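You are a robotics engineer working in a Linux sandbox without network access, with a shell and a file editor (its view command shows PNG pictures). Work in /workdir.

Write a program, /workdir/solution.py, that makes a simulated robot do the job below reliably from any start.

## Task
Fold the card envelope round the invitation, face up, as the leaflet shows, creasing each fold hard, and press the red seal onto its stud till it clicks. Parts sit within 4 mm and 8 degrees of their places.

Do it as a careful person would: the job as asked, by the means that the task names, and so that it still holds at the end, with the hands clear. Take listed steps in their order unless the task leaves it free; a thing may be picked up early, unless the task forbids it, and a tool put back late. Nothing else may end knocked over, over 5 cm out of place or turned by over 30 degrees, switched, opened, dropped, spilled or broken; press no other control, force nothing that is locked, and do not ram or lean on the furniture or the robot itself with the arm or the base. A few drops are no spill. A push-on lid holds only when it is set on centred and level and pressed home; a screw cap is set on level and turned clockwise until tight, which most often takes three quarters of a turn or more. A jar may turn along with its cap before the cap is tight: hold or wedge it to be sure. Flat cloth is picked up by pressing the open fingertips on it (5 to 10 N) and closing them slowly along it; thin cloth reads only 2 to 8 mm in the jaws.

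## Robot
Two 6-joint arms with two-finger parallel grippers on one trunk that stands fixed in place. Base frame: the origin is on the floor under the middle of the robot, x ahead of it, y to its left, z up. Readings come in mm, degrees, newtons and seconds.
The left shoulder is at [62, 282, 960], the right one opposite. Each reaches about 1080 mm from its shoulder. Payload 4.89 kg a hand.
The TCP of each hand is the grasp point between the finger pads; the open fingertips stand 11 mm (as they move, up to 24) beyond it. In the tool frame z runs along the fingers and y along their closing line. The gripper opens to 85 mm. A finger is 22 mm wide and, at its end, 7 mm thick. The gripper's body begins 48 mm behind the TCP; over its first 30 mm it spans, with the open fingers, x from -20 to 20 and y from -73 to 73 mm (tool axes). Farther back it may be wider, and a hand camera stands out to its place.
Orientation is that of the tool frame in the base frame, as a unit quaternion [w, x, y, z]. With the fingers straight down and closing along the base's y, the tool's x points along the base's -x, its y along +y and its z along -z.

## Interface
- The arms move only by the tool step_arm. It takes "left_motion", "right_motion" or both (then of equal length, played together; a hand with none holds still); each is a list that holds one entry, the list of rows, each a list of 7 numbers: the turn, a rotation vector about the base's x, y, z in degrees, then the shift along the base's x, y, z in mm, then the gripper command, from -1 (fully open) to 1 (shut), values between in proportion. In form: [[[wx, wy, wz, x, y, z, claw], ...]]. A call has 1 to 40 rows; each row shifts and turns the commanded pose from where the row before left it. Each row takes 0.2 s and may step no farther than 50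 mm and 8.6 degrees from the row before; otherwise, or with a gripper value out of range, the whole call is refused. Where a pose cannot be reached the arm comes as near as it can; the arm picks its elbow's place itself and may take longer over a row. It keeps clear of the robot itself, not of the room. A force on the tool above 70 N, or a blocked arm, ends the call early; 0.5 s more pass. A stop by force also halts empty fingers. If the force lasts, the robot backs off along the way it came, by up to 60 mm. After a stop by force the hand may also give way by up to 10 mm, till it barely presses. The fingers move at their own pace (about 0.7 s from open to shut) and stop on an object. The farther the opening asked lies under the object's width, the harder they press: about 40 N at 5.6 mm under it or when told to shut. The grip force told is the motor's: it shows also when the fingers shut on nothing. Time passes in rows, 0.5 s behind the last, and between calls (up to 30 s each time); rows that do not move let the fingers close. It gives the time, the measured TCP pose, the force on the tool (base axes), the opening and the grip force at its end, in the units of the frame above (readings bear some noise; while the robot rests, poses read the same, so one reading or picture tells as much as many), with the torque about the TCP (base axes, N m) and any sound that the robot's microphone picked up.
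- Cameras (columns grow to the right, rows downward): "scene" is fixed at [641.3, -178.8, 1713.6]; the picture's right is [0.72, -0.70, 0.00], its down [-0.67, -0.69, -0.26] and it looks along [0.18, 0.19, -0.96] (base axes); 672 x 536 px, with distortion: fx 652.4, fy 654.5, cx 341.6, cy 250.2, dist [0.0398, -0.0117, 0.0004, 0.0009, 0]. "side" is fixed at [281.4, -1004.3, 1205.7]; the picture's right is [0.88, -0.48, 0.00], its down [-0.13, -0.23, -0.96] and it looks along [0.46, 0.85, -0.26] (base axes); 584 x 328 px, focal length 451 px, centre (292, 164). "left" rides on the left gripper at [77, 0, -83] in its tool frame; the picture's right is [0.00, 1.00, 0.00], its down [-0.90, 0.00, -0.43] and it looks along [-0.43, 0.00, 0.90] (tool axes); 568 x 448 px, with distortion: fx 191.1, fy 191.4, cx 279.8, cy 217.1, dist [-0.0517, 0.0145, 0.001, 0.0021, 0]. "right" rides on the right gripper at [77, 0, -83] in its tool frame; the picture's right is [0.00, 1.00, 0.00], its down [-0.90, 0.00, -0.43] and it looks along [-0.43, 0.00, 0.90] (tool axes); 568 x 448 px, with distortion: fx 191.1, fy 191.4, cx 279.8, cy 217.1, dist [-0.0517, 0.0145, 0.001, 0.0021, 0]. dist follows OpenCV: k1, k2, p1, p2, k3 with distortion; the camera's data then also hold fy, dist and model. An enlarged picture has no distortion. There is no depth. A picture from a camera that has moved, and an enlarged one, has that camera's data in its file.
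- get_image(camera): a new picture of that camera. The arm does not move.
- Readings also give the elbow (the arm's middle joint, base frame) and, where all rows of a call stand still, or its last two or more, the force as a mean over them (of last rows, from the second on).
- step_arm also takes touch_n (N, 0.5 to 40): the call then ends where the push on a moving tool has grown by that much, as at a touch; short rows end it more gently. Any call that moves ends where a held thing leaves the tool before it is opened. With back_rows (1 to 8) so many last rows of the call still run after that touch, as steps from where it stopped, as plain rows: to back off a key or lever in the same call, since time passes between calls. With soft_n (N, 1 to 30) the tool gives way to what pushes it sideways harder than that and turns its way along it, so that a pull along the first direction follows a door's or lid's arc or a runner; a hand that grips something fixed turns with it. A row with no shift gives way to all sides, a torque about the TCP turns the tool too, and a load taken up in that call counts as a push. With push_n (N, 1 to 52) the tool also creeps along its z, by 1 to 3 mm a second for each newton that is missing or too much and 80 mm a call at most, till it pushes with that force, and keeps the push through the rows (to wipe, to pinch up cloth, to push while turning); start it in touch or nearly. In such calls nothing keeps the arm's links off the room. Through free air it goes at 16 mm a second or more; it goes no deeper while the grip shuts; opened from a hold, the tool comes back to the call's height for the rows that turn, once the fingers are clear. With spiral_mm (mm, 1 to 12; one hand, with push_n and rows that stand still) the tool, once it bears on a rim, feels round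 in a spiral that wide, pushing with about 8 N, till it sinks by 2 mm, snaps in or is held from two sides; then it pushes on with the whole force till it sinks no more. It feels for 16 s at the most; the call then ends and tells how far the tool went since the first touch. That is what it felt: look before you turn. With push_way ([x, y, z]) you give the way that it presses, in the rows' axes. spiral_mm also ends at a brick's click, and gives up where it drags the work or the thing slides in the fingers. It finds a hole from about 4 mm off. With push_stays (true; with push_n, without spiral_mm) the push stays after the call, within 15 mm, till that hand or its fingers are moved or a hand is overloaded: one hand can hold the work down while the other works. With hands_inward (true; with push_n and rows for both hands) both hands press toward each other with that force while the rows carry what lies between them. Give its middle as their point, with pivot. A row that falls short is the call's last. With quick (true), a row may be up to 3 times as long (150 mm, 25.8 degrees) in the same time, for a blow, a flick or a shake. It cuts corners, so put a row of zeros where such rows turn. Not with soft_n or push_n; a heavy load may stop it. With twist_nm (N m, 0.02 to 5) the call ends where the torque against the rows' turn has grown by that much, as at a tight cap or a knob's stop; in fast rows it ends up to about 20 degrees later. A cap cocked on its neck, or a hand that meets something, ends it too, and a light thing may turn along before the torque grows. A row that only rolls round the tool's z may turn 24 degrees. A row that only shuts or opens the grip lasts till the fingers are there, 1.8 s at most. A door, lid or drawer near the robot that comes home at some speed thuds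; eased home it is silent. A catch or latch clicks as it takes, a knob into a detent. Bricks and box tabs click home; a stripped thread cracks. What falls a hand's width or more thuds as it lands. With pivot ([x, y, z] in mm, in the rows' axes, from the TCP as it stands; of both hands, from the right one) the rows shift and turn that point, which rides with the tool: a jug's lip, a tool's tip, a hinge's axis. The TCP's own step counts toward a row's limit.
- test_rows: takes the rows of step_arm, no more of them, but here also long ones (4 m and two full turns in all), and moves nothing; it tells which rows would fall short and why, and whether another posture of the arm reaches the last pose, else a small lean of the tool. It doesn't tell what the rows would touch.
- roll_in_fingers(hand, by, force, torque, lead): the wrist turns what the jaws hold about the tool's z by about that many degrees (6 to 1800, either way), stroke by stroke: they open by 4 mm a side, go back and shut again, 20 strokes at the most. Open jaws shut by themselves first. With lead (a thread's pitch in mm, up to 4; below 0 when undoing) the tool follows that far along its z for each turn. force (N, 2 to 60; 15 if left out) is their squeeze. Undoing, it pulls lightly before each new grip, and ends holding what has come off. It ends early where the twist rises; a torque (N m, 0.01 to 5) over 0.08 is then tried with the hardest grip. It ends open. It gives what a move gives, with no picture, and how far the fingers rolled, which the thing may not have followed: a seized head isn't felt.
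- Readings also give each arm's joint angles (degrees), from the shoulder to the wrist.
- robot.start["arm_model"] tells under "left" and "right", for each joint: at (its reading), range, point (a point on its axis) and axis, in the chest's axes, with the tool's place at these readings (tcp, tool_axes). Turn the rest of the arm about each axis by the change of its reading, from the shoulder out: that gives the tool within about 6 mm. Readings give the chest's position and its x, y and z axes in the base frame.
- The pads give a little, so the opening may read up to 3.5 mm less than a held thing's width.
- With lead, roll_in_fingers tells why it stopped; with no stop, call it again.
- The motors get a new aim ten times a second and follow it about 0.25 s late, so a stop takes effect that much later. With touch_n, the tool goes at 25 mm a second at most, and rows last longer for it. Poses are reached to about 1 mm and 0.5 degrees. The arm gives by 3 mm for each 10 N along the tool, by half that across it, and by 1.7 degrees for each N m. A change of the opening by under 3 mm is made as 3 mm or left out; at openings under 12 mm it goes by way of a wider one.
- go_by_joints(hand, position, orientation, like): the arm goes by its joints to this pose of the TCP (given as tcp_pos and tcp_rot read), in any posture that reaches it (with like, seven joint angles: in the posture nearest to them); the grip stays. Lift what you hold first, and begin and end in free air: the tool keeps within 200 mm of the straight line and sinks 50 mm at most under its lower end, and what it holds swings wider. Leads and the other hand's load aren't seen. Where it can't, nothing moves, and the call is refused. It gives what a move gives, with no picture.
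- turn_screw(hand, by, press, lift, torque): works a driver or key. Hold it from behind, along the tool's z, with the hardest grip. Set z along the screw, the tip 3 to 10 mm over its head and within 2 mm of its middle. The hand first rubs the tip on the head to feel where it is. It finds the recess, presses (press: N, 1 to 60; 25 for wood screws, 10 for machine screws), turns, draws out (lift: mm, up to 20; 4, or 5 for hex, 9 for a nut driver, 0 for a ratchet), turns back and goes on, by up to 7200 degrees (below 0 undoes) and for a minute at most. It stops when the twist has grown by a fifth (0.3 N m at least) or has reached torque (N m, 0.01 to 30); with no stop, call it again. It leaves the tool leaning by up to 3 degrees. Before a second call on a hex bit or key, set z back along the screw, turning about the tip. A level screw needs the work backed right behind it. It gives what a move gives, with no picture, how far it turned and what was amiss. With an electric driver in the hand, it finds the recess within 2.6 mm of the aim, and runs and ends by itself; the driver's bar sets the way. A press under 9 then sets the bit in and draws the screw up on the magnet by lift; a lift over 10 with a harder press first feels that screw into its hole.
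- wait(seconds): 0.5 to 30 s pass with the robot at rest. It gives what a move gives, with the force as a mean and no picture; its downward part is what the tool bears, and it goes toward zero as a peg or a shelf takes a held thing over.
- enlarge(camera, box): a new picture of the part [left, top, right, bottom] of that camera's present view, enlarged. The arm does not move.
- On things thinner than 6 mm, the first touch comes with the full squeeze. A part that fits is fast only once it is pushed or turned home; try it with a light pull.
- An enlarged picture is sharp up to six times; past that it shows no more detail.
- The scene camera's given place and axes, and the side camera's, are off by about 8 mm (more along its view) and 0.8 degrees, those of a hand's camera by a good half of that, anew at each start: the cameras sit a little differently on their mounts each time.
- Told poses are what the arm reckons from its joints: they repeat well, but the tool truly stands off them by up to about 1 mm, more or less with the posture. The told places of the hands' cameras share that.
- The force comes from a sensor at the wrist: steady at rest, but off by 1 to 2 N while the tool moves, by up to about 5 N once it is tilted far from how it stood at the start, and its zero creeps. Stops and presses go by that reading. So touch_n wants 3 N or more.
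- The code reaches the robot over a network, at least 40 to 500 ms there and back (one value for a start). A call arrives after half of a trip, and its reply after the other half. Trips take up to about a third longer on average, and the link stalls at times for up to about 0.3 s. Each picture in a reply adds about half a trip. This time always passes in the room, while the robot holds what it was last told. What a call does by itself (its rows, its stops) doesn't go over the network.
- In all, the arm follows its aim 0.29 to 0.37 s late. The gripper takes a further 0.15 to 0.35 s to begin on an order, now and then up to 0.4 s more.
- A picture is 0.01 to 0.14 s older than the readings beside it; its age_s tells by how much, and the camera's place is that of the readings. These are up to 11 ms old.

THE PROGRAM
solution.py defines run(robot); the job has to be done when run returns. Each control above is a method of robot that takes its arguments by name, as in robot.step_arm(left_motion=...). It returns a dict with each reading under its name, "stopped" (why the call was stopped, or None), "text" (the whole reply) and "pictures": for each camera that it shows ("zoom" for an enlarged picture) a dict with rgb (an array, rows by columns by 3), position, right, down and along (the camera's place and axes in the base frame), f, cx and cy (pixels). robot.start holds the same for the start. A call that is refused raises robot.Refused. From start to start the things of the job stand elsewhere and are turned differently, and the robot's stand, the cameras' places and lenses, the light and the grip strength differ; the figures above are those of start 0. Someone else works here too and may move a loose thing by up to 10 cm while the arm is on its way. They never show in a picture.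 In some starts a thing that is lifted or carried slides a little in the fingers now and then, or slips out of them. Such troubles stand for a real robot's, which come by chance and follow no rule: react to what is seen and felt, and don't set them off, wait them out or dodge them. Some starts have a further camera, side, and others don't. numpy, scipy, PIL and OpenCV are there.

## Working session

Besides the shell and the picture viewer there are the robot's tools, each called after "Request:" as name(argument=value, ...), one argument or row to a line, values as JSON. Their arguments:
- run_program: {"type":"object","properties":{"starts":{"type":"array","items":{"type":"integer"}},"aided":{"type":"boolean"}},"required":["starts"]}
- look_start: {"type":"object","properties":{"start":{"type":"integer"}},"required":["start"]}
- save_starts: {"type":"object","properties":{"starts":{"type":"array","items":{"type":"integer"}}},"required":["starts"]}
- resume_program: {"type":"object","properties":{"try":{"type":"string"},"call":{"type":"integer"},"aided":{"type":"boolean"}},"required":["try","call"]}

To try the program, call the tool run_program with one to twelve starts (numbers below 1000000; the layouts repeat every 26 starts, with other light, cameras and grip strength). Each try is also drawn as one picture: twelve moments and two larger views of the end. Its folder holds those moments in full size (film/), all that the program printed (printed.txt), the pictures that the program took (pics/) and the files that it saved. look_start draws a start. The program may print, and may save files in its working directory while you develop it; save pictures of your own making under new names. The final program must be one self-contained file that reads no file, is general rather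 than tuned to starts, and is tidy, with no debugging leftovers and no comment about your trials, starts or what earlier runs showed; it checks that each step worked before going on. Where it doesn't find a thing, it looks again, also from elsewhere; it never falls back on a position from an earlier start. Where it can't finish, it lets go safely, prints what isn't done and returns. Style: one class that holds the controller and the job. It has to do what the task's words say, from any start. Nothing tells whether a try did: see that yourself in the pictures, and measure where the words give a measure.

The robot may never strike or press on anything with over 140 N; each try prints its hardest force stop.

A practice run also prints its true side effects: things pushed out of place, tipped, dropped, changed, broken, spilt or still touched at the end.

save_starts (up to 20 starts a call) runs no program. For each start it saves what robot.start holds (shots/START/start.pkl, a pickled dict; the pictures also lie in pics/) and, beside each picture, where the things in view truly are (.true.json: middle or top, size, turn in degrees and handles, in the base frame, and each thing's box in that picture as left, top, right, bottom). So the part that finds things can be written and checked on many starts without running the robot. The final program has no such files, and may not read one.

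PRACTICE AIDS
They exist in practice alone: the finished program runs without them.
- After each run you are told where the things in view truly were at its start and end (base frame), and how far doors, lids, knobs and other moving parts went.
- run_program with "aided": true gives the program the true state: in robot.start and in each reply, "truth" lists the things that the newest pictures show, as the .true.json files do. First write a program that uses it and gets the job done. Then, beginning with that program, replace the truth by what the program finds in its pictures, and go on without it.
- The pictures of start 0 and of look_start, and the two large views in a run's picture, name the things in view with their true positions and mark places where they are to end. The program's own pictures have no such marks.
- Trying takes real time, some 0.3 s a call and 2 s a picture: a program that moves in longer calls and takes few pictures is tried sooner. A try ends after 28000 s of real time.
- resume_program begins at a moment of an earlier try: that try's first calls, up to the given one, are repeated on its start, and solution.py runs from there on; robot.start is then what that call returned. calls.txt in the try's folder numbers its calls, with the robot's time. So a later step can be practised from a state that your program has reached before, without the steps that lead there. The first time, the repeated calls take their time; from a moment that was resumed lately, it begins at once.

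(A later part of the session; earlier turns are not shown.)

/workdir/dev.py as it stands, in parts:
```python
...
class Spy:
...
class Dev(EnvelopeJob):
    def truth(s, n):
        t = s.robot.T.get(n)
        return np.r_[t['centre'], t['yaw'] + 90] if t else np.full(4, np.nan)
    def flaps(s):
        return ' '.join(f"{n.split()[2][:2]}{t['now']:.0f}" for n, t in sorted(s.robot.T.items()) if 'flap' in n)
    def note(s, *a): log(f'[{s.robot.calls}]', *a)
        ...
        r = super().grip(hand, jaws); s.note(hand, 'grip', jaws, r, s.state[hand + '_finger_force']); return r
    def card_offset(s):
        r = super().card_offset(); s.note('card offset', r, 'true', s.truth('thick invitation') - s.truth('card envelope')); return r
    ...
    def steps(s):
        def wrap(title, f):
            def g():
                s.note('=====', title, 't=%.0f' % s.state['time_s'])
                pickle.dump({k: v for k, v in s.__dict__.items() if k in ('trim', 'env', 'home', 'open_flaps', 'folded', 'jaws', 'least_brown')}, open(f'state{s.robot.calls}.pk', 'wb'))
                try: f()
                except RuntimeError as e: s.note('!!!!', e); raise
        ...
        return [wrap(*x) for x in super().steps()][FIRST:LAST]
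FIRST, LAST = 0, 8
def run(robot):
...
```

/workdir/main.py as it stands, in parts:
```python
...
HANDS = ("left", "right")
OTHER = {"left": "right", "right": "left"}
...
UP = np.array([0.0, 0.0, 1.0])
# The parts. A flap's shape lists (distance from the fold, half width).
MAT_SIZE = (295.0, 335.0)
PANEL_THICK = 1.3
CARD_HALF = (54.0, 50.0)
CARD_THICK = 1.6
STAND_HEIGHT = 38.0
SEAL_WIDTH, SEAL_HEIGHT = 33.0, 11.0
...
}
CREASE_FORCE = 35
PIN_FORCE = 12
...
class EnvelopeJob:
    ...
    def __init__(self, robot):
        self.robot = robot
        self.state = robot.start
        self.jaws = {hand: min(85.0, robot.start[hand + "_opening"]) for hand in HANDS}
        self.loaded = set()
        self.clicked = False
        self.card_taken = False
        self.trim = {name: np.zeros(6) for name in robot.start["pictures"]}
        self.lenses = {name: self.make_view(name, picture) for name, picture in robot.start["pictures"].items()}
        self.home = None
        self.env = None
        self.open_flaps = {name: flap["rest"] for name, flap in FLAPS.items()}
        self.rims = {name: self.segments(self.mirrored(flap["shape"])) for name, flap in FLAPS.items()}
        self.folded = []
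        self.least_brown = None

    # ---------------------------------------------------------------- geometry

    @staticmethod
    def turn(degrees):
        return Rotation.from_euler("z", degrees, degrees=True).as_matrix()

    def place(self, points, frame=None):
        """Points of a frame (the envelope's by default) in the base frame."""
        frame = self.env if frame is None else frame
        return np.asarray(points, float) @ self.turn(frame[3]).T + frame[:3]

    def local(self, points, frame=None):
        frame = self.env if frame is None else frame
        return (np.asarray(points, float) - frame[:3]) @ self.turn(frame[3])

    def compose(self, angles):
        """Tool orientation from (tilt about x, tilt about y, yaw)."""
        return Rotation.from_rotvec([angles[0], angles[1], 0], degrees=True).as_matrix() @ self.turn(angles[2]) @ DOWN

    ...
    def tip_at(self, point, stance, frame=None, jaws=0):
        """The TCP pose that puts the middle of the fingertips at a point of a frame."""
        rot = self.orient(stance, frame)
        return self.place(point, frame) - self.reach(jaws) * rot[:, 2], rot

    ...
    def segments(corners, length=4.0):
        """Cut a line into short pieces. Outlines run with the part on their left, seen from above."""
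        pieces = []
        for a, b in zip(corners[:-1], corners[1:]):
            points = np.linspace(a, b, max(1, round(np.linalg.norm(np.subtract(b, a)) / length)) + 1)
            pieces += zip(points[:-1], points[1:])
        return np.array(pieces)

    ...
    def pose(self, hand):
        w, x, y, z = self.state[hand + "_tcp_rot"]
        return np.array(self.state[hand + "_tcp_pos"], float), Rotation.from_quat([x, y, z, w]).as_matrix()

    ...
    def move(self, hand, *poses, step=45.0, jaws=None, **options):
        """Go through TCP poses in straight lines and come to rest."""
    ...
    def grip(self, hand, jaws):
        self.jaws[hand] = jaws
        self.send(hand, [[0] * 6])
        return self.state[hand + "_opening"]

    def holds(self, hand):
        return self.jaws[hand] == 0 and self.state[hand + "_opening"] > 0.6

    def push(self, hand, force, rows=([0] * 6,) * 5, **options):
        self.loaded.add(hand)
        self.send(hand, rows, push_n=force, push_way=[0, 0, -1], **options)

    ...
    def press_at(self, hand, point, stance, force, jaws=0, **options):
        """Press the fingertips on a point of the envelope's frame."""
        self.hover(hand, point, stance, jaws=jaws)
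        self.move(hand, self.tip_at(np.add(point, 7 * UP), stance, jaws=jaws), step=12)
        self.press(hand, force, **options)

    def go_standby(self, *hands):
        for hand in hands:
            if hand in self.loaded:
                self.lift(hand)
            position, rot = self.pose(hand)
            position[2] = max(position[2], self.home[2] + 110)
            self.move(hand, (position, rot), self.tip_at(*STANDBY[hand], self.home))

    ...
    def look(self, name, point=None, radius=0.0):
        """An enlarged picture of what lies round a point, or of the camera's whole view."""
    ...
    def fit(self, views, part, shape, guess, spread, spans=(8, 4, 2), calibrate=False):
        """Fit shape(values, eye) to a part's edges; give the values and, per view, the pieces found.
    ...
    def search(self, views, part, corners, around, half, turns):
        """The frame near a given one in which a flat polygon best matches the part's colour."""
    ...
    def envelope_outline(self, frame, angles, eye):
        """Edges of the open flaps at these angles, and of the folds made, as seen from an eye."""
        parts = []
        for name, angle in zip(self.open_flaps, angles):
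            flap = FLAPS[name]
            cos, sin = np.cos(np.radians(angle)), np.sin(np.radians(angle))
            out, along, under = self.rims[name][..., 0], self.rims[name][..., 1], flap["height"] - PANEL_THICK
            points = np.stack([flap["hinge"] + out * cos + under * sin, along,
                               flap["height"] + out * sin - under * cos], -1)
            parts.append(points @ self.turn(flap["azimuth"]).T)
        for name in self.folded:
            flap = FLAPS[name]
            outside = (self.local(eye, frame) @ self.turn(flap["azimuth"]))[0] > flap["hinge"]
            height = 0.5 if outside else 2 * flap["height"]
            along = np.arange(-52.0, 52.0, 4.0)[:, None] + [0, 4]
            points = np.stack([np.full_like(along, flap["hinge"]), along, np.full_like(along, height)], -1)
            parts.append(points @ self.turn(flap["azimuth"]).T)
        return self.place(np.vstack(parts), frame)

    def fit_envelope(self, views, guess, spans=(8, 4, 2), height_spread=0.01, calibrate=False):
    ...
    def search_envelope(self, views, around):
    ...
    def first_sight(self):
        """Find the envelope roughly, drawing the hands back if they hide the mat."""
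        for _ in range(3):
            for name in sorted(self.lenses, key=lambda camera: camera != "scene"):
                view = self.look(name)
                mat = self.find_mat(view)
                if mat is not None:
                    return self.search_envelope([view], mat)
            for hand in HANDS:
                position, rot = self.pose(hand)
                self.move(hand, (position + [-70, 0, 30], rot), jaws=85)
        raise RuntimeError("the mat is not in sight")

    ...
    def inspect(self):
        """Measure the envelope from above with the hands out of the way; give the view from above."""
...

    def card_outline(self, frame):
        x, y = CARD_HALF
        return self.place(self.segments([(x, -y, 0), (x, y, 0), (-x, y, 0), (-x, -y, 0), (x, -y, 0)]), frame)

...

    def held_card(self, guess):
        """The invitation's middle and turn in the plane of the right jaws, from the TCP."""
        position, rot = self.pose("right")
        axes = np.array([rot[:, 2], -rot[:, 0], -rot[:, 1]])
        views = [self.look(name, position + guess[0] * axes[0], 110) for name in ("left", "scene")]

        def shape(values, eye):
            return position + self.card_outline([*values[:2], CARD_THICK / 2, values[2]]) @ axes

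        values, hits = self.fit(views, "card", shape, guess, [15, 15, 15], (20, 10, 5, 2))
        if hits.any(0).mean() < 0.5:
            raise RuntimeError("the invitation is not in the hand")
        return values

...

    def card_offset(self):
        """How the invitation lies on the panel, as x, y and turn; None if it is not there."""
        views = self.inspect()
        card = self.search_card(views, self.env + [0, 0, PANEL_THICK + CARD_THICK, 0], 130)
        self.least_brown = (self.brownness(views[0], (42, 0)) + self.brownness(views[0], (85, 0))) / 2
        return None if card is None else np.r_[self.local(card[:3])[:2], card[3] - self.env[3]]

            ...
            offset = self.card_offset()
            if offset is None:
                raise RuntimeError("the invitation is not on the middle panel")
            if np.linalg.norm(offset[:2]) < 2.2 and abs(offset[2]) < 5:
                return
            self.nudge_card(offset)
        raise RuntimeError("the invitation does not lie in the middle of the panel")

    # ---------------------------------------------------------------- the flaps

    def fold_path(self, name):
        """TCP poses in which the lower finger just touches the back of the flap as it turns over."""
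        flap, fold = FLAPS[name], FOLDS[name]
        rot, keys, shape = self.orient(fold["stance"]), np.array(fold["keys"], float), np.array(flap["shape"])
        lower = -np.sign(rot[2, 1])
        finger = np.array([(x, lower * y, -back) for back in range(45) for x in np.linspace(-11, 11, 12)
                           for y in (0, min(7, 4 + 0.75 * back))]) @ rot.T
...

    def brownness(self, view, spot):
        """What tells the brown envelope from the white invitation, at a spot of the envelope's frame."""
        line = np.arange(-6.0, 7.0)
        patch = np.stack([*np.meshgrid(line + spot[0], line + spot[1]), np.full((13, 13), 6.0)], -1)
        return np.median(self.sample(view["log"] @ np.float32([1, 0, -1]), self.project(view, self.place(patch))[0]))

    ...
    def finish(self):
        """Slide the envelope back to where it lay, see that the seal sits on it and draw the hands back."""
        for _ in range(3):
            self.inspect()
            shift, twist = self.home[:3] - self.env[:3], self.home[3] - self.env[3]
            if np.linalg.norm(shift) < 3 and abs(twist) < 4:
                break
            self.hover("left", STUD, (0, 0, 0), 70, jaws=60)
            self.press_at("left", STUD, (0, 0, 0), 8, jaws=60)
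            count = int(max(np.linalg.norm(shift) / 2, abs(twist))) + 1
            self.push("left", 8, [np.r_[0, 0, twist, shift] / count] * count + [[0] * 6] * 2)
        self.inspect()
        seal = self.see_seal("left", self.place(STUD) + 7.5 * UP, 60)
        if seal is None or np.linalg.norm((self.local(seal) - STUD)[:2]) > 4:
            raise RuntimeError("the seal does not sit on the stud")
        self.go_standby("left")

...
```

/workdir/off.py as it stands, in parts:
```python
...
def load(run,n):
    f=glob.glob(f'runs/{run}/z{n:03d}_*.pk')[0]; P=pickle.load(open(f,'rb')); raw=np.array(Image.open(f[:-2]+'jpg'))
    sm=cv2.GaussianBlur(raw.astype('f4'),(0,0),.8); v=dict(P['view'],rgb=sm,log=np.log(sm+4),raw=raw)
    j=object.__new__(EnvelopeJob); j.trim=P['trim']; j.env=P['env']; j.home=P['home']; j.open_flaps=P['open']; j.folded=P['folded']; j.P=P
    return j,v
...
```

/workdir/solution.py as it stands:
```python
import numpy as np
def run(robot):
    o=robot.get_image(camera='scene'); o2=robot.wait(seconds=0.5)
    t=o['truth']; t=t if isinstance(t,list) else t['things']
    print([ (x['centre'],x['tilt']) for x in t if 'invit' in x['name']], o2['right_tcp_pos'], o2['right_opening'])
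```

```bash
cd /workdir; sed -i 's/^CREASE_FORCE = 35/CREASE_FORCE = 40/' main.py; cp main.py main_v2.py; python3 - <<'E'
d=open('dev.py').read()
a=d.index('FIRST, LAST = 0')
d=d[:a]+'''class Drop(Dev):
    """opens the jaws once, part of the way along the carry"""
    dropped = False
    def lay_card(s):
        if DROP is not None and not s.dropped:
            s.dropped = True
            y = DROP[int(s.robot.start['left_tcp_pos'][0] * 10) % len(DROP)] if isinstance(DROP, list) else DROP
            P, R = s.pose('right'); here = s.local(P); dx, turn = DROP_X, DROP_TURN
            goal = s.place((here[0] + dx, y, here[2] - 8 * (y + 245) / 245))
            s.move('right', (goal, s.turn(turn) @ R), step=20); s.grip('right', 70)
            s.move('right', (goal + [-40, 0, 30], R)); s.grip('right', 0); s.note('DROPPED at', y)
            s.go_standby('right'); s.look('scene', s.place((0, -120, 0)), 250)
            t = s.robot.T.get('thick invitation')
            if t: s.note('lies', s.local(t['centre']), t['yaw'] + 90 - s.env[3], 'tilt', t['tilt'], s.flaps())
        super().lay_card()
def run(robot):
    if RESUME:
        start = dict(robot.wait(seconds=0.5)); start['pictures'] = {c: robot.get_image(camera=c)['pictures'][c] for c in ('scene', 'left', 'right')}
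    spy = Spy(robot)
    if RESUME: spy.start = start
    job = Drop(spy)
    if RESUME: job.__dict__.update(pickle.load(open(RESUME, 'rb')))
    job.run()
'''
open('dev.py','w').write(d)
E
cat > mk.sh <<'E'
#!/bin/bash
# usage: mk.sh "python settings"
cat main.py dev.py > solution.py
echo "FIRST, LAST, RESUME, DROP, DROP_X, DROP_TURN = 0, 8, None, None, 15, 0" >> solution.py
echo "$1" >> solution.py
python3 -c "import solution"
E
chmod +x mk.sh
python3 - <<'E'
import pickle
print([ (i,int(pickle.load(open(f'/workdir/shots/{i}/start.pkl','rb'))['left_tcp_pos'][0]*10)%6) for i in range(26)])
E
```

```text
[(0, 5), (1, 1), (2, 1), (3, 3), (4, 1), (5, 0), (6, 5), (7, 3), (8, 2), (9, 3), (10, 1), (11, 1), (12, 3), (13, 0), (14, 2), (15, 1), (16, 4), (17, 3), (18, 0), (19, 0), (20, 1), (21, 5), (22, 4), (23, 2), (24, 5), (25, 3)]
```

```bash
cd /workdir; python3 - <<'E'
s=open('main.py').read()
def rep(a,b,n=1):
    global s
    assert s.count(a)==n,(s.count(a),a); s=s.replace(a,b)
rep('''MAT_SIZE = (295.0, 335.0)
''','''MAT_SIZE, MAT_THICK = (295.0, 335.0), 2.0
BOARD_DEPTH = 350.0
''')
rep('''        self.card_taken = False
''','')
rep('''        self.env = None
''','''        self.env = None
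        self.mat = None
        self.stand = None
''')
rep('''                    return self.search_envelope([view], mat)
''','''                    frame = self.search_envelope([view], mat)
                    self.mat = self.local(mat[:3], frame)
                    return frame
''')
rep('''    def go_standby(self, *hands):''','''    def drag(self, hand, force, frame, goal):
        """Slide what the fingertips press on from one frame to another."""
        position, twist = self.pose(hand)[0], goal[3] - frame[3]
        shift = (self.place(self.local(position, frame), goal) - position)[:2]
        count = int(max(np.linalg.norm(shift) / 2.5, abs(twist) / 1.5)) + 2
        self.push(hand, force, [np.r_[0, 0, twist, shift, 0] / count] * count + [[0] * 6] * 2)

    def go_standby(self, *hands):''')
rep('''            shift, twist = self.home[:3] - self.env[:3], self.home[3] - self.env[3]
            if np.linalg.norm(shift) < 3 and abs(twist) < 4:
                break
''','''            if self.agree(self.env, self.home, 3, 4):
                break
''')
rep('''            count = int(max(np.linalg.norm(shift) / 2, abs(twist))) + 1
            self.push("left", 8, [np.r_[0, 0, twist, shift] / count] * count + [[0] * 6] * 2)
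''','''            self.drag("left", 8, self.env, self.home)
''')
rep('''    def compose(self, angles):''','''    @staticmethod
    def agree(frame, other, distance, angle):
        return np.linalg.norm(frame[:2] - other[:2]) < distance and abs(frame[3] - other[3]) < angle

    def compose(self, angles):''')
rep('''        return self.place(np.vstack(parts), frame)
''','''        return self.place(np.vstack(parts), frame)
''')
a=s.index('    def card_outline(self, frame):'); b=s.index('    def held_card(self, guess):')
s=s[:a]+'''    def card_outline(self, frame, tilt=(0, 0)):
        x, y = CARD_HALF
        rim = self.segments([(x, -y, 0), (x, y, 0), (-x, y, 0), (-x, -y, 0), (x, -y, 0)])
        return self.place(rim @ Rotation.from_rotvec([*tilt, 0], degrees=True).as_matrix().T, frame)

    def fit_card(self, views, guess, spans=(8, 4, 2)):
        """The frame of the invitation's face followed by its two tilts, and the share of its edge found."""
        card, hits = self.fit(views, "card", lambda v, eye: self.card_outline(v[:4], v[4:]), guess,
                              [20, 20, 10, 10, 10, 10], spans)
        return card, hits.any(0).mean() * hits.mean()

    def find_card(self):
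        """The invitation wherever it lies: on its stand, on the envelope or dropped between them."""
        self.inspect()
        rim, middle = self.card_outline(np.zeros(4))[:, 0], self.place((-30, -130, 0), self.home)
        views = [self.look(name, middle, 290) for name in ("scene", "left", "right")]
        guesses = [self.search(views, "card", rim, np.r_[middle + height * UP, self.home[3]], 220, range(-45, 46, 5))
                   for height in (2, STAND_HEIGHT / 2, STAND_HEIGHT)]
        card, _ = max((self.fit_card(views, np.r_[guess, 0, 0], (24, 12, 6, 3)) for guess in guesses),
                      key=lambda result: result[1])
        if self.local(card[:3])[1] < -60:
            self.move("right", self.tip_at((-65, 50, 100), (0, 30, 90), np.r_[card[:3], self.home[3]]), jaws=24)
        card, found = self.fit_card([self.look(name, card[:3], 100) for name in ("scene", "left", "right")], card)
        if found < 0.25:
            raise RuntimeError("the invitation is not in sight")
        return card

    def pick_card(self, card, entry, pivot):
        """Slide a finger under the overhang, tip the invitation about its far support and shut the jaws."""
        stance = (0, 57, 90)
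        before = self.tip_at((-85, 0, entry[1]), stance, card, 24)
        self.move("right", self.tip_at((-110, 0, 90), stance, card, 24), before, jaws=24)
        for inward in (-68, entry[0]):
            self.move("right", self.tip_at((inward, 0, entry[1]), stance, card, 24), step=8, touch_n=8)
            now, found = self.fit_card([self.look(name, card[:3], 100) for name in ("scene", "right", "left")], card)
            if found < 0.2 or not self.agree(now, card, 4, 4):
                self.move("right", before, step=8)
                raise RuntimeError("the invitation has moved")
        stance, height = (0, 65, 90), 1.2 + (pivot + 31) * np.tan(np.radians(25))
        self.move("right", self.tip_at((-31, 0, height), stance, card, 24), step=5)
        self.grip("right", 0)
        self.go_standby("left")
        self.move("right", self.tip_at((-31, 0, self.env[2] + 95 - card[2]), stance, card), step=10)
        if not self.holds("right"):
            raise RuntimeError("the jaws missed the invitation")

'''+s[b:]
a=s.index('    def card_offset(self):'); b=s.index('    # ---------------------------------------------------------------- the flaps')
s=s[:a]+'''    def slide_card(self, card, *goals, hand="right"):
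        """Drag the invitation through frames with two fingertips."""
        side = 1 if hand == "right" else -1
        self.press_at(hand, self.local(card[:3]) + 12 * UP, (side * 75, 45, -side * 105), 4, jaws=45)
        for frame, goal in zip((card, *goals), goals):
            self.drag(hand, 4, frame, goal)
        self.go_standby(hand)

    def centre_card(self, card):
        """Slide the invitation to the middle of the panel while the other hand pins its free margin."""
        y = self.local(card[:3])[1]
        pinning, side = ("left", 1) if y < 0 else ("right", -1)
        self.go_standby(*HANDS)
        self.press_at(pinning, (0, side * 54.5, PANEL_THICK), (-side * 85, 22, side * 5), PIN_FORCE, push_stays=True)
        self.slide_card(card, np.r_[self.place((0, y, 0)), self.env[3]], self.env, hand=OTHER[pinning])
        self.go_standby(pinning)

    def recover_card(self, card):
        """Slide a dropped invitation over the board's near edge, then hold its far end and pick it up there."""
        x, y = self.mat[0] - BOARD_DEPTH / 2 + CARD_HALF[0] - 22, self.local(card[:3], self.home)[1]
        edge = np.r_[self.place((x, -MAT_SIZE[0] / 2 - 80, CARD_THICK - MAT_THICK), self.home), self.home[3]]
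        self.go_standby("left")
        if self.agree(card, edge, 8, 8):
            card = np.r_[card[:2], edge[2], card[3], 0, 0]
            self.press_at("left", self.local(self.place((50, 0, 6), card)), (-90, 25, -90), 4, push_stays=True)
            self.pick_card(card, (-45, 4.4), CARD_HALF[0])
        else:
            self.slide_card(card, np.r_[self.place((x + 30, y, 0), self.home), card[3]], edge)

    def insert_card(self):
        for _ in range(10):
            if self.holds("right"):
                self.lay_card()
            card = self.find_card()
            x, y, z = self.local(card[:3])
            if self.agree(card, self.env, 2.2, 4):
                view = self.inspect()[0]
                self.least_brown = (self.brownness(view, (42, 0)) + self.brownness(view, (85, 0))) / 2
                return
            if abs(x) < 75 and abs(y) < 105:
                self.centre_card(card)
            elif z < STAND_HEIGHT - 3 or np.linalg.norm(card[4:]) > 6:
                self.recover_card(card)
            elif self.stand is None or self.agree(card, self.stand, 5, 8):
                self.stand = card if self.stand is None else self.stand
                self.go_standby("left")
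                self.pick_card(card, (-35, -3), STAND_HALF)
            else:
                self.slide_card(card, self.stand)
        raise RuntimeError("the invitation does not lie in the middle of the panel")

'''+s[b:]
rep('STAND_HEIGHT = 38.0','STAND_HEIGHT, STAND_HALF = 38.0, 32.0')
open('main.py','w').write(s)
d=open('dev.py').read()
a=d.index('    def card_offset(s):'); b=d.index('    def brownness')
d=d[:a]+'''    def find_card(s):
        r = super().find_card(); t = s.robot.T.get('thick invitation', {}); s.note('card offset', np.r_[s.local(r[:3]), r[3] - s.env[3], r[4:]], 'true', s.local(s.truth('thick invitation')[:3]), s.truth('thick invitation')[3] - s.truth('card envelope')[3], 'tilt', t.get('tilt'), s.flaps()); return r
'''+d[b:]
d=d.replace("'least_brown')","'least_brown', 'mat', 'stand')")
open('dev.py','w').write(d)
E
./mk.sh "LAST=2; DROP=[-235,-200,-165,-135,-95,-45]"
```

```text
(no output)
```

Request:
run_program(
  starts=[5,1,8,3,16,24],
  aided=true,
)

```text
start 5: the program ran to its end; ended at 224 s after 139 calls; force stops 0; side effects: none; picture: runs/028_start5/film.png
truly, at the start (base frame, mm): card envelope middle [819.0, 46.0, 751.0], turned -90.0 degrees; thick invitation middle [823.0, -199.0, 789.0], turned -90.0 degrees; red seal middle [756.0, 318.0, 753.0], turned -126.0 degrees; card envelope left flap middle [819.0, 129.0, 759.0], turned to 19.9 degrees (shut 180.0, open 0.0); card envelope long flap middle [714.0, 46.0, 761.0], turned to 13.6 degrees (shut 180.0, open 0.0); envelope board middle [801.0, 46.0, 764.0], turned -90.0 degrees; card envelope right flap middle [820.0, -36.0, 759.0], turned to 19.9 degrees (shut 180.0, open 0.0); card envelope top flap middle [920.0, 46.0, 761.0], turned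 to 14.6 degrees (shut 180.0, open 0.0)
truly, at the end (base frame, mm): card envelope middle [819.0, 46.0, 751.0], turned -90.0 degrees; thick invitation middle [821.0, 46.0, 752.0], turned -90.0 degrees; red seal middle [756.0, 318.0, 753.0], turned -126.0 degrees; card envelope left flap middle [819.0, 129.0, 759.0], turned to 19.9 degrees (shut 180.0, open 0.0); card envelope top flap middle [920.0, 47.0, 761.0], turned to 14.6 degrees (shut 180.0, open 0.0); envelope board middle [801.0, 46.0, 764.0], turned -90.0 degrees; card envelope right flap middle [820.0, -36.0, 759.0], turned to 19.9 degrees (shut 180.0, open 0.0); card envelope long flap middle [714.0, 46.0, 761.0], turned to 13.6 degrees (shut 180.0, open 0.0); envelope leaflet middle [1109.0, -31.0, 873.0], turned -93.0 degrees; yellow t-shirt middle [979.0, -474.0, 772.0], its own corners (two of the hem, then the upper outer ends) [[974.0, -394.0, 741.0], [983.0, -466.0, 741.0], [881.0, -523.0, 741.0], [1056.0, -419.0, 741.0]], the middle of its top edge [957.0, -557.0, 745.0], 20% lying open
truly, parts that move: card envelope left flap turns from 180 (shut) to 0 (open) degrees: 19.9 at the start, 19.9 to 19.9 on the way, 19.9 at the end; card envelope long flap turns from 180 (shut) to 0 (open) degrees: 13.6 at the start, 13.6 to 13.6 on the way, 13.6 at the end; card envelope right flap turns from 180 (shut) to 0 (open) degrees: 19.9 at the start, 19.9 to 19.9 on the way, 19.9 at the end; card envelope top flap turns from 180 (shut) to 0 (open) degrees: 14.6 at the start, 14.6 to 14.6 on the way, 14.6 at the end
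lay the invitation in: the invitation is not in the hand
The envelope is folded and sealed.

start 1: the program ran to its end; ended at 587 s after 292 calls; force stops 0; side effects: none; picture: runs/028_start1/film.png
truly, at the start (base frame, mm): card envelope middle [814.0, 42.0, 751.0], turned -90.0 degrees; thick invitation middle [815.0, -203.0, 789.0], turned -90.0 degrees; red seal middle [769.0, 350.0, 753.0], turned -51.0 degrees; card envelope left flap middle [814.0, 124.0, 759.0], turned to 19.9 degrees (shut 180.0, open 0.0); card envelope long flap middle [708.0, 42.0, 761.0], turned to 13.6 degrees (shut 180.0, open 0.0)
truly, at the end (base frame, mm): card envelope middle [813.0, 42.0, 751.0], turned -90.0 degrees; thick invitation middle [652.0, -184.0, 749.0], turned -88.0 degrees; red seal middle [769.0, 350.0, 753.0], turned -51.0 degrees; card envelope left flap middle [813.0, 124.0, 759.0], turned to 19.9 degrees (shut 180.0, open 0.0); card envelope long flap middle [708.0, 42.0, 761.0], turned to 13.5 degrees (shut 180.0, open 0.0); envelope board middle [795.0, 42.0, 764.0], turned -90.0 degrees; card envelope right flap middle [813.0, -41.0, 759.0], turned to 19.9 degrees (shut 180.0, open 0.0); card envelope top flap middle [914.0, 41.0, 761.0], turned to 14.6 degrees (shut 180.0, open 0.0); yellow t-shirt middle [979.0, -474.0, 772.0], its own corners (two of the hem, then the upper outer ends) [[974.0, -394.0, 741.0], [983.0, -466.0, 741.0], [881.0, -523.0, 741.0], [1056.0, -419.0, 741.0]], the middle of its top edge [957.0, -557.0, 745.0], 20% lying open; envelope leaflet middle [1120.0, -9.0, 873.0], turned -94.0 degrees
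truly, parts that move: card envelope left flap turns from 180 (shut) to 0 (open) degrees: 19.9 at the start, 19.9 to 19.9 on the way, 19.9 at the end; card envelope long flap turns from 180 (shut) to 0 (open) degrees: 13.6 at the start, 13.5 to 13.6 on the way, 13.5 at the end; card envelope top flap turns from 180 (shut) to 0 (open) degrees: 14.6 at the start, 14.6 to 14.6 on the way, 14.6 at the end; card envelope right flap turns from 180 (shut) to 0 (open) degrees: 19.9 at the start, 19.9 to 19.9 on the way, 19.9 at the end
lay the invitation in: the invitation is not in the hand
lay the invitation in: the jaws missed the invitation
lay the invitation in: the jaws missed the invitation
lay the invitation in: the jaws missed the invitation
Not done: lay the invitation in

start 8: the program ran to its end; ended at 1628 s after 699 calls; force stops 0; side effects: none; picture: runs/028_start8/film.png
truly, at the start (base frame, mm): card envelope middle [817.0, 74.0, 751.0], turned -90.0 degrees; thick invitation middle [821.0, -171.0, 789.0], turned -90.0 degrees; red seal middle [775.0, 328.0, 753.0], turned -19.0 degrees; card envelope left flap middle [816.0, 156.0, 759.0], turned to 19.9 degrees (shut 180.0, open 0.0); card envelope long flap middle [712.0, 73.0, 761.0], turned to 13.6 degrees (shut 180.0, open 0.0)
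truly, at the end (base frame, mm): card envelope middle [790.0, 60.0, 751.0], turned -93.0 degrees; thick invitation middle [810.0, -110.0, 751.0], turned -94.0 degrees; red seal middle [763.0, 317.0, 753.0], turned -23.0 degrees; card envelope left flap middle [794.0, 143.0, 759.0], turned to 19.9 degrees (shut 180.0, open 0.0); card envelope long flap middle [684.0, 66.0, 761.0], turned to 13.5 degrees (shut 180.0, open 0.0); card envelope right flap middle [785.0, -22.0, 759.0], turned to 19.9 degrees (shut 180.0, open 0.0); envelope board middle [772.0, 61.0, 764.0], turned -93.0 degrees; card envelope top flap middle [890.0, 55.0, 761.0], turned to 14.5 degrees (shut 180.0, open 0.0); yellow t-shirt middle [979.0, -473.0, 772.0], its own corners (two of the hem, then the upper outer ends) [[975.0, -394.0, 741.0], [983.0, -466.0, 741.0], [881.0, -522.0, 741.0], [1056.0, -418.0, 741.0]], the middle of its top edge [957.0, -557.0, 745.0], 20% lying open; envelope leaflet middle [1115.0, 81.0, 873.0], turned -84.0 degrees
truly, parts that move: card envelope left flap turns from 180 (shut) to 0 (open) degrees: 19.9 at the start, 19.9 to 19.9 on the way, 19.9 at the end; card envelope long flap turns from 180 (shut) to 0 (open) degrees: 13.6 at the start, 13.5 to 13.6 on the way, 13.5 at the end; card envelope top flap turns from 180 (shut) to 0 (open) degrees: 14.6 at the start, 14.5 to 14.6 on the way, 14.5 at the end; card envelope right flap turns from 180 (shut) to 0 (open) degrees: 19.9 at the start, 19.9 to 19.9 on the way, 19.9 at the end
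lay the invitation in: the invitation is not in the hand
lay the invitation in: the invitation does not lie in the middle of the panel
lay the invitation in: the invitation does not lie in the middle of the panel
lay the invitation in: the invitation does not lie in the middle of the panel
Not done: lay the invitation in

start 3: the program ran to its end; ended at 1383 s after 636 calls; force stops 0; side effects: none; picture: runs/028_start3/film.png
truly, at the start (base frame, mm): card envelope middle [855.0, 80.0, 751.0], turned -91.0 degrees; thick invitation middle [851.0, -165.0, 789.0], turned -91.0 degrees; red seal middle [858.0, 385.0, 753.0], turned 107.0 degrees; card envelope long flap middle [750.0, 82.0, 761.0], turned to 13.6 degrees (shut 180.0, open 0.0); card envelope right flap middle [853.0, -3.0, 759.0], turned to 19.9 degrees (shut 180.0, open 0.0); card envelope left flap middle [857.0, 162.0, 759.0], turned to 19.9 degrees (shut 180.0, open 0.0); envelope board middle [837.0, 80.0, 764.0], turned -91.0 degrees
truly, at the end (base frame, mm): card envelope middle [855.0, 80.0, 751.0], turned -92.0 degrees; thick invitation middle [724.0, -140.0, 749.0], turned -92.0 degrees; red seal middle [858.0, 385.0, 753.0], turned 107.0 degrees; card envelope left flap middle [857.0, 162.0, 759.0], turned to 19.8 degrees (shut 180.0, open 0.0); card envelope long flap middle [749.0, 83.0, 761.0], turned to 13.4 degrees (shut 180.0, open 0.0); envelope board middle [837.0, 80.0, 764.0], turned -91.0 degrees; card envelope top flap middle [955.0, 77.0, 761.0], turned to 14.5 degrees (shut 180.0, open 0.0); card envelope right flap middle [852.0, -4.0, 754.0], turned to 6.7 degrees (shut 180.0, open 0.0); yellow t-shirt middle [1029.0, -424.0,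 772.0], its own corners (two of the hem, then the upper outer ends) [[1024.0, -344.0, 741.0], [1033.0, -416.0, 741.0], [931.0, -473.0, 741.0], [1106.0, -369.0, 741.0]], the middle of its top edge [1007.0, -507.0, 745.0], 20% lying open
truly, parts that move: card envelope long flap turns from 180 (shut) to 0 (open) degrees: 13.6 at the start, 13.4 to 13.6 on the way, 13.4 at the end; card envelope right flap turns from 180 (shut) to 0 (open) degrees: 19.9 at the start, 0.7 to 19.9 on the way, 6.7 at the end; card envelope left flap turns from 180 (shut) to 0 (open) degrees: 19.9 at the start, 19.8 to 19.9 on the way, 19.8 at the end; card envelope top flap turns from 180 (shut) to 0 (open) degrees: 14.6 at the start, 14.5 to 14.6 on the way, 14.5 at the end
lay the invitation in: the invitation is not in the hand
lay the invitation in: the invitation does not lie in the middle of the panel
lay the invitation in: the invitation does not lie in the middle of the panel
lay the invitation in: the invitation does not lie in the middle of the panel
Not done: lay the invitation in

start 16: the program ran to its end; ended at 1260 s after 818 calls; force stops 0; side effects: none; picture: runs/028_start16/film.png
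truly, at the start (base frame, mm): card envelope middle [858.0, 66.0, 751.0], turned -92.0 degrees; thick invitation middle [851.0, -179.0, 789.0], turned -92.0 degrees; red seal middle [863.0, 348.0, 753.0], turned -104.0 degrees; card envelope long flap middle [752.0, 70.0, 761.0], turned to 13.6 degrees (shut 180.0, open 0.0); card envelope right flap middle [855.0, -17.0, 759.0], turned to 19.9 degrees (shut 180.0, open 0.0); envelope board middle [840.0, 66.0, 764.0], turned -92.0 degrees
truly, at the end (base frame, mm): card envelope middle [888.0, 64.0, 751.0], turned -92.0 degrees; thick invitation middle [888.0, 62.0, 752.0], turned -97.0 degrees; red seal middle [865.0, 348.0, 753.0], turned -104.0 degrees; card envelope left flap middle [891.0, 147.0, 754.0], turned to 5.7 degrees (shut 180.0, open 0.0); card envelope long flap middle [783.0, 68.0, 761.0], turned to 13.2 degrees (shut 180.0, open 0.0); envelope board middle [842.0, 66.0, 764.0], turned -92.0 degrees; card envelope right flap middle [885.0, -20.0, 754.0], turned to 6.3 degrees (shut 180.0, open 0.0); card envelope top flap middle [989.0, 60.0, 756.0], turned to 6.8 degrees (shut 180.0, open 0.0); yellow t-shirt middle [1029.0, -474.0, 772.0], its own corners (two of the hem, then the upper outer ends) [[1024.0, -394.0, 741.0], [1033.0, -466.0, 741.0], [931.0, -523.0, 741.0], [1106.0, -419.0, 741.0]], the middle of its top edge [1007.0, -557.0, 745.0], 20% lying open; envelope leaflet middle [1149.0, -40.0, 873.0], turned -89.0 degrees
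truly, parts that move: card envelope long flap turns from 180 (shut) to 0 (open) degrees: 13.6 at the start, 13.1 to 13.6 on the way, 13.2 at the end; card envelope right flap turns from 180 (shut) to 0 (open) degrees: 19.9 at the start, -0.1 to 19.9 on the way, 6.3 at the end; card envelope left flap turns from 180 (shut) to 0 (open) degrees: 19.9 at the start, 0 to 19.9 on the way, 5.7 at the end; card envelope top flap turns from 180 (shut) to 0 (open) degrees: 14.6 at the start, 0.2 to 14.6 on the way, 6.8 at the end
lay the invitation in: the invitation is not in the hand
lay the invitation in: the invitation does not lie in the middle of the panel
lay the invitation in: the invitation does not lie in the middle of the panel
lay the invitation in: the invitation does not lie in the middle of the panel
Not done: lay the invitation in

start 24: the program ran to its end; ended at 1460 s after 838 calls; force stops 0; side effects: none; picture: runs/028_start24/film.png
truly, at the start (base frame, mm): card envelope middle [815.0, 80.0, 751.0], turned -86.0 degrees; thick invitation middle [834.0, -165.0, 789.0], turned -86.0 degrees; red seal middle [759.0, 351.0, 753.0], turned 37.0 degrees; card envelope left flap middle [809.0, 162.0, 759.0], turned to 19.9 degrees (shut 180.0, open 0.0); card envelope long flap middle [709.0, 72.0, 761.0], turned to 13.6 degrees (shut 180.0, open 0.0); envelope board middle [797.0, 78.0, 764.0], turned -86.0 degrees
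truly, at the end (base frame, mm): card envelope middle [839.0, 87.0, 751.0], turned -85.0 degrees; thick invitation middle [852.0, 90.0, 753.0], turned -73.0 degrees; red seal middle [761.0, 352.0, 753.0], turned 37.0 degrees; card envelope left flap middle [832.0, 170.0, 754.0], turned to 5.8 degrees (shut 180.0, open 0.0); card envelope long flap middle [734.0, 78.0, 761.0], turned to 13.3 degrees (shut 180.0, open 0.0); envelope board middle [798.0, 79.0, 764.0], turned -86.0 degrees; card envelope top flap middle [940.0, 95.0, 753.0], turned to 3.5 degrees (shut 180.0, open 0.0); card envelope right flap middle [846.0, 4.0, 754.0], turned to 5.8 degrees (shut 180.0, open 0.0); yellow t-shirt middle [979.0, -474.0, 772.0], its own corners (two of the hem, then the upper outer ends) [[974.0, -394.0, 741.0], [983.0, -466.0, 741.0], [881.0, -523.0, 741.0], [1056.0, -419.0, 741.0]], the middle of its top edge [957.0, -557.0, 745.0], 20% lying open
truly, parts that move: card envelope left flap turns from 180 (shut) to 0 (open) degrees: 19.9 at the start, 0 to 19.9 on the way, 5.8 at the end; card envelope long flap turns from 180 (shut) to 0 (open) degrees: 13.6 at the start, 13.3 to 13.6 on the way, 13.3 at the end; card envelope top flap turns from 180 (shut) to 0 (open) degrees: 14.6 at the start, 0 to 14.6 on the way, 3.5 at the end; card envelope right flap turns from 180 (shut) to 0 (open) degrees: 19.9 at the start, 0 to 19.9 on the way, 5.8 at the end
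lay the invitation in: the invitation is not in the hand
lay the invitation in: the invitation does not lie in the middle of the panel
lay the invitation in: the invitation does not lie in the middle of the panel
lay the invitation in: the invitation does not lie in the middle of the panel
Not done: lay the invitation in
```

```bash
cd /workdir; for s in 5 1 8 3 16 24; do echo "--- $s"; grep -E "card offset|!!!!|DROP|lies|grip|push|touch|>>" runs/028_start$s/log.txt | sed 's/  */ /g' | cut -c1-135 | sed -n 2,23p; done
```

```text
--- 5
[34] card offset [ 2.1 -245.3 39.3 -0.1 -0.4 -0.2] true [ 2.6 -245.5 38.2] 0.0 tilt 0 le20 lo14 ri20 to15
[46] right grip 0 1.6 36.0
[50] right grip 70 70.8 0.0
[52] right grip 0 0.0 34.5
[52] DROPPED at -235
[54] lies [ 35.6 -235.6 38.2] -0.14229706040021303 tilt 0 le20 lo14 ri20 to15
[57] !!!! the invitation is not in the hand
[70] card offset [ 35.6 -235.5 39.1 -0.7 -0.3 -0.1] true [ 35.6 -235.6 38.2] 0.0 tilt 0 le20 lo14 ri20 to15
[73] right push 4 tcp [ 32.1 -249.5 62.3] F [-0.9 -2.3 -0.9]
[74] right push 4 tcp [ 32.1 -249.6 61.9] F [-1.7 -2. 3.2]
[75] right push 4 tcp [ -0.1 -259.9 61.6] F [-0.1 -0.2 4.9]
[88] card offset [ 3.8 -245.5 39.2 -0.4 -0.4 -0.2] true [ 3.6 -245.5 38.2] 0.0 tilt 0 le20 lo14 ri20 to15
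[100] right grip 0 1.6 35.9
[123] right grip 24 24.0 0.0
[135] card offset [ 1. -0.7 2.9 0. 0. -0.1] true [ 1.1 -0.5 1.2] 0.0 tilt 0 le20 lo14 ri20 to15
--- 1
[34] card offset [ 2.1 -245.3 38.7 -0.1 -0.3 -0.2] true [ 2.3 -245.5 38.5] 0.0 tilt 0 le20 lo14 ri20 to15
[46] right grip 0 1.6 27.1
[50] right grip 70 70.7 0.1
[52] right grip 0 0.0 25.0
[52] DROPPED at -200
[54] lies [ 28.1 -194.4 23.5] 0.19865198365418707 tilt 30 le20 lo14 ri20 to15
[57] !!!! the invitation is not in the hand
[70] card offset [ 28.1 -193.9 23.3 0.1 -29.8 -0.1] true [ 28.1 -194.4 23.5] 0.0 tilt 30 le20 lo14 ri20 to15
[74] right push 4 tcp [ 24.7 -207.3 53.8] F [-0.3 1.7 4.6]
[76] right push 4 tcp [-133.4 -208.1 20.6] F [3.4 2.3 3.4]
[77] right push 4 tcp [-163.9 -241.9 20.5] F [1.7 3.3 2.8]
[90] card offset [ -24.8 -189.3 23.9 10.1 -26.4 -0. ] true [ -23.8 -189.5 23.5] 10.0 tilt 27 le20 lo14 ri20 to15
[94] right push 4 tcp [ -28.1 -203.5 53.6] F [-0.6 1.4 5.2]
[96] right push 4 tcp [-135.5 -203.8 20.4] F [3.5 2.6 4.2]
[97] right push 4 tcp [-169.3 -241.3 20.5] F [1.3 2.7 2. ]
[110] card offset [ -49. -183.7 21.5 10. -23.4 -0. ] true [ -48.7 -184.5 20.5] 10.0 tilt 24 le20 lo14 ri20 to15
[114] right push 4 tcp [ -52.5 -197.3 51.1] F [-0.3 1.5 3.9]
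[115] right push 4 tcp [-136.5 -197.7 20.4] F [-1.1 1.4 8.2]
[116] right push 4 tcp [-168.5 -241.2 20.3] F [1.8 2.6 3.8]
[129] card offset [ -53.7 -181.1 20.6 12.4 -22.3 -0. ] true [ -52.7 -181.5 19.5] 12.0 tilt 22 le20 lo14 ri20 to15
[133] right push 4 tcp [ -57.7 -195.1 50.1] F [-0.3 1.1 5.3]
[134] right push 4 tcp [-136.7 -195. 20.3] F [0.9 0.8 0. ]
--- 8
[34] card offset [ 1.9 -245.5 39.2 -0.1 -0.3 -0.3] true [ 1.6 -245.3 38.2] 0.0 tilt 0 le20 lo14 ri20 to15
[46] right grip 0 1.6 28.1
[50] right grip 70 69.8 0.1
[52] right grip 0 0.0 25.0
[52] DROPPED at -165
[54] lies [ 29.4 -170.6 0.2] -0.6152984646458145 tilt 2 le20 lo14 ri20 to15
[57] !!!! the invitation is not in the hand
[70] card offset [ 28.6 -170. 1. -1. 2. -0. ] true [ 29.3 -170.6 0.2] 0.0 tilt 2 le20 lo14 ri20 to15
[74] right push 4 tcp [ 25. -184.4 31.2] F [-1. -1.5 1.6]
[75] right push 4 tcp [ 25.2 -184.2 28.4] F [ 0. -1.9 3.3]
[77] right push 4 tcp [-140.7 -182.4 20.8] F [ 0.7 -2.3 1.6]
[78] right push 4 tcp [-170.7 -238.4 20.7] F [0.2 0. 3.7]
[91] card offset [ 28.6 -170. 1.2 -0.9 2. -0. ] true [ 28.8 -170. 0.2] -1.0 tilt 2 le20 lo14 ri20 to15
[95] right push 4 tcp [ 24.9 -184. 28.9] F [-0.7 -2.5 1.5]
[96] right push 4 tcp [ 25. -183.8 28.1] F [-0.4 -1.8 3.9]
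[98] right push 4 tcp [-133.7 -182.7 20.7] F [ 1.6 -1.4 4.4]
[99] right push 4 tcp [-163.9 -238.9 20.9] F [-0.1 -2. 1.4]
[112] card offset [ 28.6 -170. 1.1 -0.9 2. -0. ] true [ 28.7 -170.6 0.2] -1.0 tilt 2 le20 lo14 ri20 to15
[116] right push 4 tcp [ 24.7 -184.2 30.2] F [-0.3 -2.3 1.1]
[117] right push 4 tcp [ 25.1 -184.2 28. ] F [-0.2 -1.4 4.1]
[119] right push 4 tcp [-137.9 -183. 20.6] F [ 1.9 -1.5 3.7]
[120] right push 4 tcp [-167.8 -238.3 20.8] F [0.1 0.3 3.9]
--- 3
[34] card offset [ 1.8 -245.4 39.2 -0.1 -0.3 -0.4] true [ 1.3 -245.5 37.6] 0.0 tilt 0 le20 lo14 ri20 to15
[46] right grip 0 1.7 26.2
[50] right grip 70 70.4 0.0
[52] right grip 0 0.0 23.9
[52] DROPPED at -135
[54] lies [ 20.1 -142.1 0.6] -8.76295952083406 tilt 3 le20 lo13 ri1 to14
[57] !!!! the invitation is not in the hand
[70] card offset [ 21.3 -141.3 2.2 -8.5 2.9 0.3] true [ 20.8 -142.3 0.6] -9.0 tilt 3 le20 lo13 ri1 to14
[74] right push 4 tcp [ 17.6 -154.6 33. ] F [-0.9 -2.4 2. ]
[76] right push 4 tcp [-133.4 -152.1 23.4] F [-0.4 -3.6 4.4]
[77] right push 4 tcp [-161.8 -240. 19.9] F [-0.3 -1.5 2.5]
[90] card offset [ -77.5 -152.2 2. -7.5 3.1 -0.2] true [ -77.4 -152.7 0.6] -7.0 tilt 3 le20 lo13 ri2 to14
[94] right push 4 tcp [ -80.7 -166. 32.7] F [-0.8 -2.3 2. ]
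[95] right push 4 tcp [-135.9 -165.2 22.7] F [ 0.1 -2. 3.6]
[96] right push 4 tcp [-164.5 -240.5 21.1] F [-1.2 -1.6 3.8]
[109] card offset [-103.9 -214. -1. -0.8 -0.1 -0.1] true [-103.7 -214.4 -2.4] 0.0 tilt 0 le20 lo13 ri7 to14
[113] right push 4 tcp [-107. -227.9 30.1] F [-0.8 -2.2 1.9]
[114] right push 4 tcp [-134.7 -228. 23.6] F [ 0. -2.2 1.8]
[115] right push 4 tcp [-164.1 -242.5 21.5] F [-0.6 -2.7 3. ]
[128] card offset [-121.3 -222.6 -1. -0.5 -0.2 -0.1] true [-121.6 -222.8 -2.4] 0.0 tilt 0 le20 lo13 ri7 to14
[132] right push 4 tcp [-124.8 -236. 30.1] F [-1. -2.6 2. ]
[133] right push 4 tcp [-135.2 -236.8 27.1] F [-0.7 -2.5 1.7]
--- 16
[34] card offset [ 2. -245.5 38.9 -0. -0.4 -0.3] true [ 2. -245.2 39.1] 0.0 tilt 0 le20 lo14 ri20 to15
[46] right grip 0 1.7 32.8
[50] right grip 70 70.0 0.0
[52] right grip 0 0.0 32.4
[52] DROPPED at -95
[54] lies [ 11.6 -94.7 3.1] -8.942597854552623 tilt 2 le20 lo13 ri0 to14
[57] !!!! the invitation is not in the hand
[70] card offset [ 11.8 -95. 4.1 -8.9 1.7 -0. ] true [ 11.9 -94.8 3.1] -9.0 tilt 2 le20 lo13 ri0 to14
[75] left push 12 tcp [-0.5 63.8 24. ] F [-4.5 0.2 13. ]
[78] right push 4 tcp [ 7.5 -108.3 30.5] F [-0.8 1.2 0.2]
[79] right push 4 tcp [ 7.6 -107.9 26. ] F [-2.3 2.9 4.7]
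[80] right push 4 tcp [ -0.9 -108.6 26. ] F [1.7 0.7 3.4]
[82] right push 4 tcp [ -1.4 -13.2 26.1] F [ 0.1 -0.5 3.6]
[96] card offset [ 7.2 -9.9 3.4 -7.4 0. -0.3] true [ 6.9 -9.6 3.1] -8.0 tilt 0 le9 lo13 ri4 to6
[101] left push 12 tcp [-0.1 63.7 24.1] F [-4.5 -0.2 12.3]
[104] right push 4 tcp [ 4. -23.5 29. ] F [-1.2 0.8 0.6]
[105] right push 4 tcp [ 4.1 -23.2 26.3] F [-1.4 0.6 4.7]
[106] right push 4 tcp [ -0.9 -23.4 26. ] F [1.3 0.9 4.1]
[107] right push 4 tcp [ -0.9 -14.1 26.2] F [-2.2 -1.4 3.1]
[121] card offset [ 5.3 -2.3 3. -6.9 0.1 -0. ] true [ 5.3 -1.9 2.1] -7.0 tilt 0 le8 lo13 ri6 to6
[126] left push 12 tcp [-0.5 63.8 23.9] F [-4. -0.3 12.8]
[129] right push 4 tcp [ 1.6 -16.4 28.6] F [-0.6 1.1 0. ]
--- 24
[34] card offset [ 1.9 -245.4 38.9 -0. -0.2 -0.3] true [ 2.2 -246.2 38.5] 0.0 tilt 0 le20 lo14 ri20 to15
[46] right grip 0 1.6 30.0
[50] right grip 70 70.7 0.0
[52] right grip 0 0.0 30.1
[52] DROPPED at -45
[54] lies [ 26.1 -53.4 5.5] 12.87811972537467 tilt 3 le20 lo14 ri6 to14
[57] !!!! the invitation is not in the hand
[69] card offset [ 24.9 -52.3 6.6 12.5 -3.1 -0.6] true [ 25.9 -53.3 5.5] 13.0 tilt 3 le20 lo14 ri6 to14
[74] left push 12 tcp [-0.1 63.5 23.9] F [-2.7 -0.1 11.2]
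[77] right push 4 tcp [ 21.4 -66.6 38. ] F [-3.2 -0.5 1.8]
[78] right push 4 tcp [ -6.2 -65.8 30.3] F [-3. -0.7 1.7]
[79] right push 4 tcp [ -5.8 -13.3 26.1] F [-3. -2.2 3.7]
[93] card offset [ 26.1 -22.1 4.1 11.5 -0.8 -0.3] true [ 27.2 -23.1 2.5] 12.0 tilt 1 le11 lo14 ri4 to4
[98] left push 12 tcp [-0.9 63.1 23.7] F [-2.8 0.1 12. ]
[101] right push 4 tcp [ 22.2 -36.1 35. ] F [-3.6 -0.3 1.7]
[102] right push 4 tcp [ -6.2 -34.5 26.8] F [-3.1 -0.5 1.9]
[103] right push 4 tcp [ -6.5 -13.5 26.4] F [-3.2 -2.1 3.6]
[117] card offset [26.5 -5.1 3.8 11.5 -0.5 -0.3] true [27.7 -5.3 2.5] 12.0 tilt 1 le11 lo14 ri6 to3
[122] left push 12 tcp [ 0.2 64. 23.8] F [-3.2 -0.3 12.2]
[125] right push 4 tcp [ 22.8 -19. 34.1] F [-3.6 -0.4 1.6]
[126] right push 4 tcp [ 23. -19.4 31.7] F [-3.3 -0.2 1.6]
[127] right push 4 tcp [ 22.4 -19.2 28.9] F [-3.3 -0.5 1.5]
```

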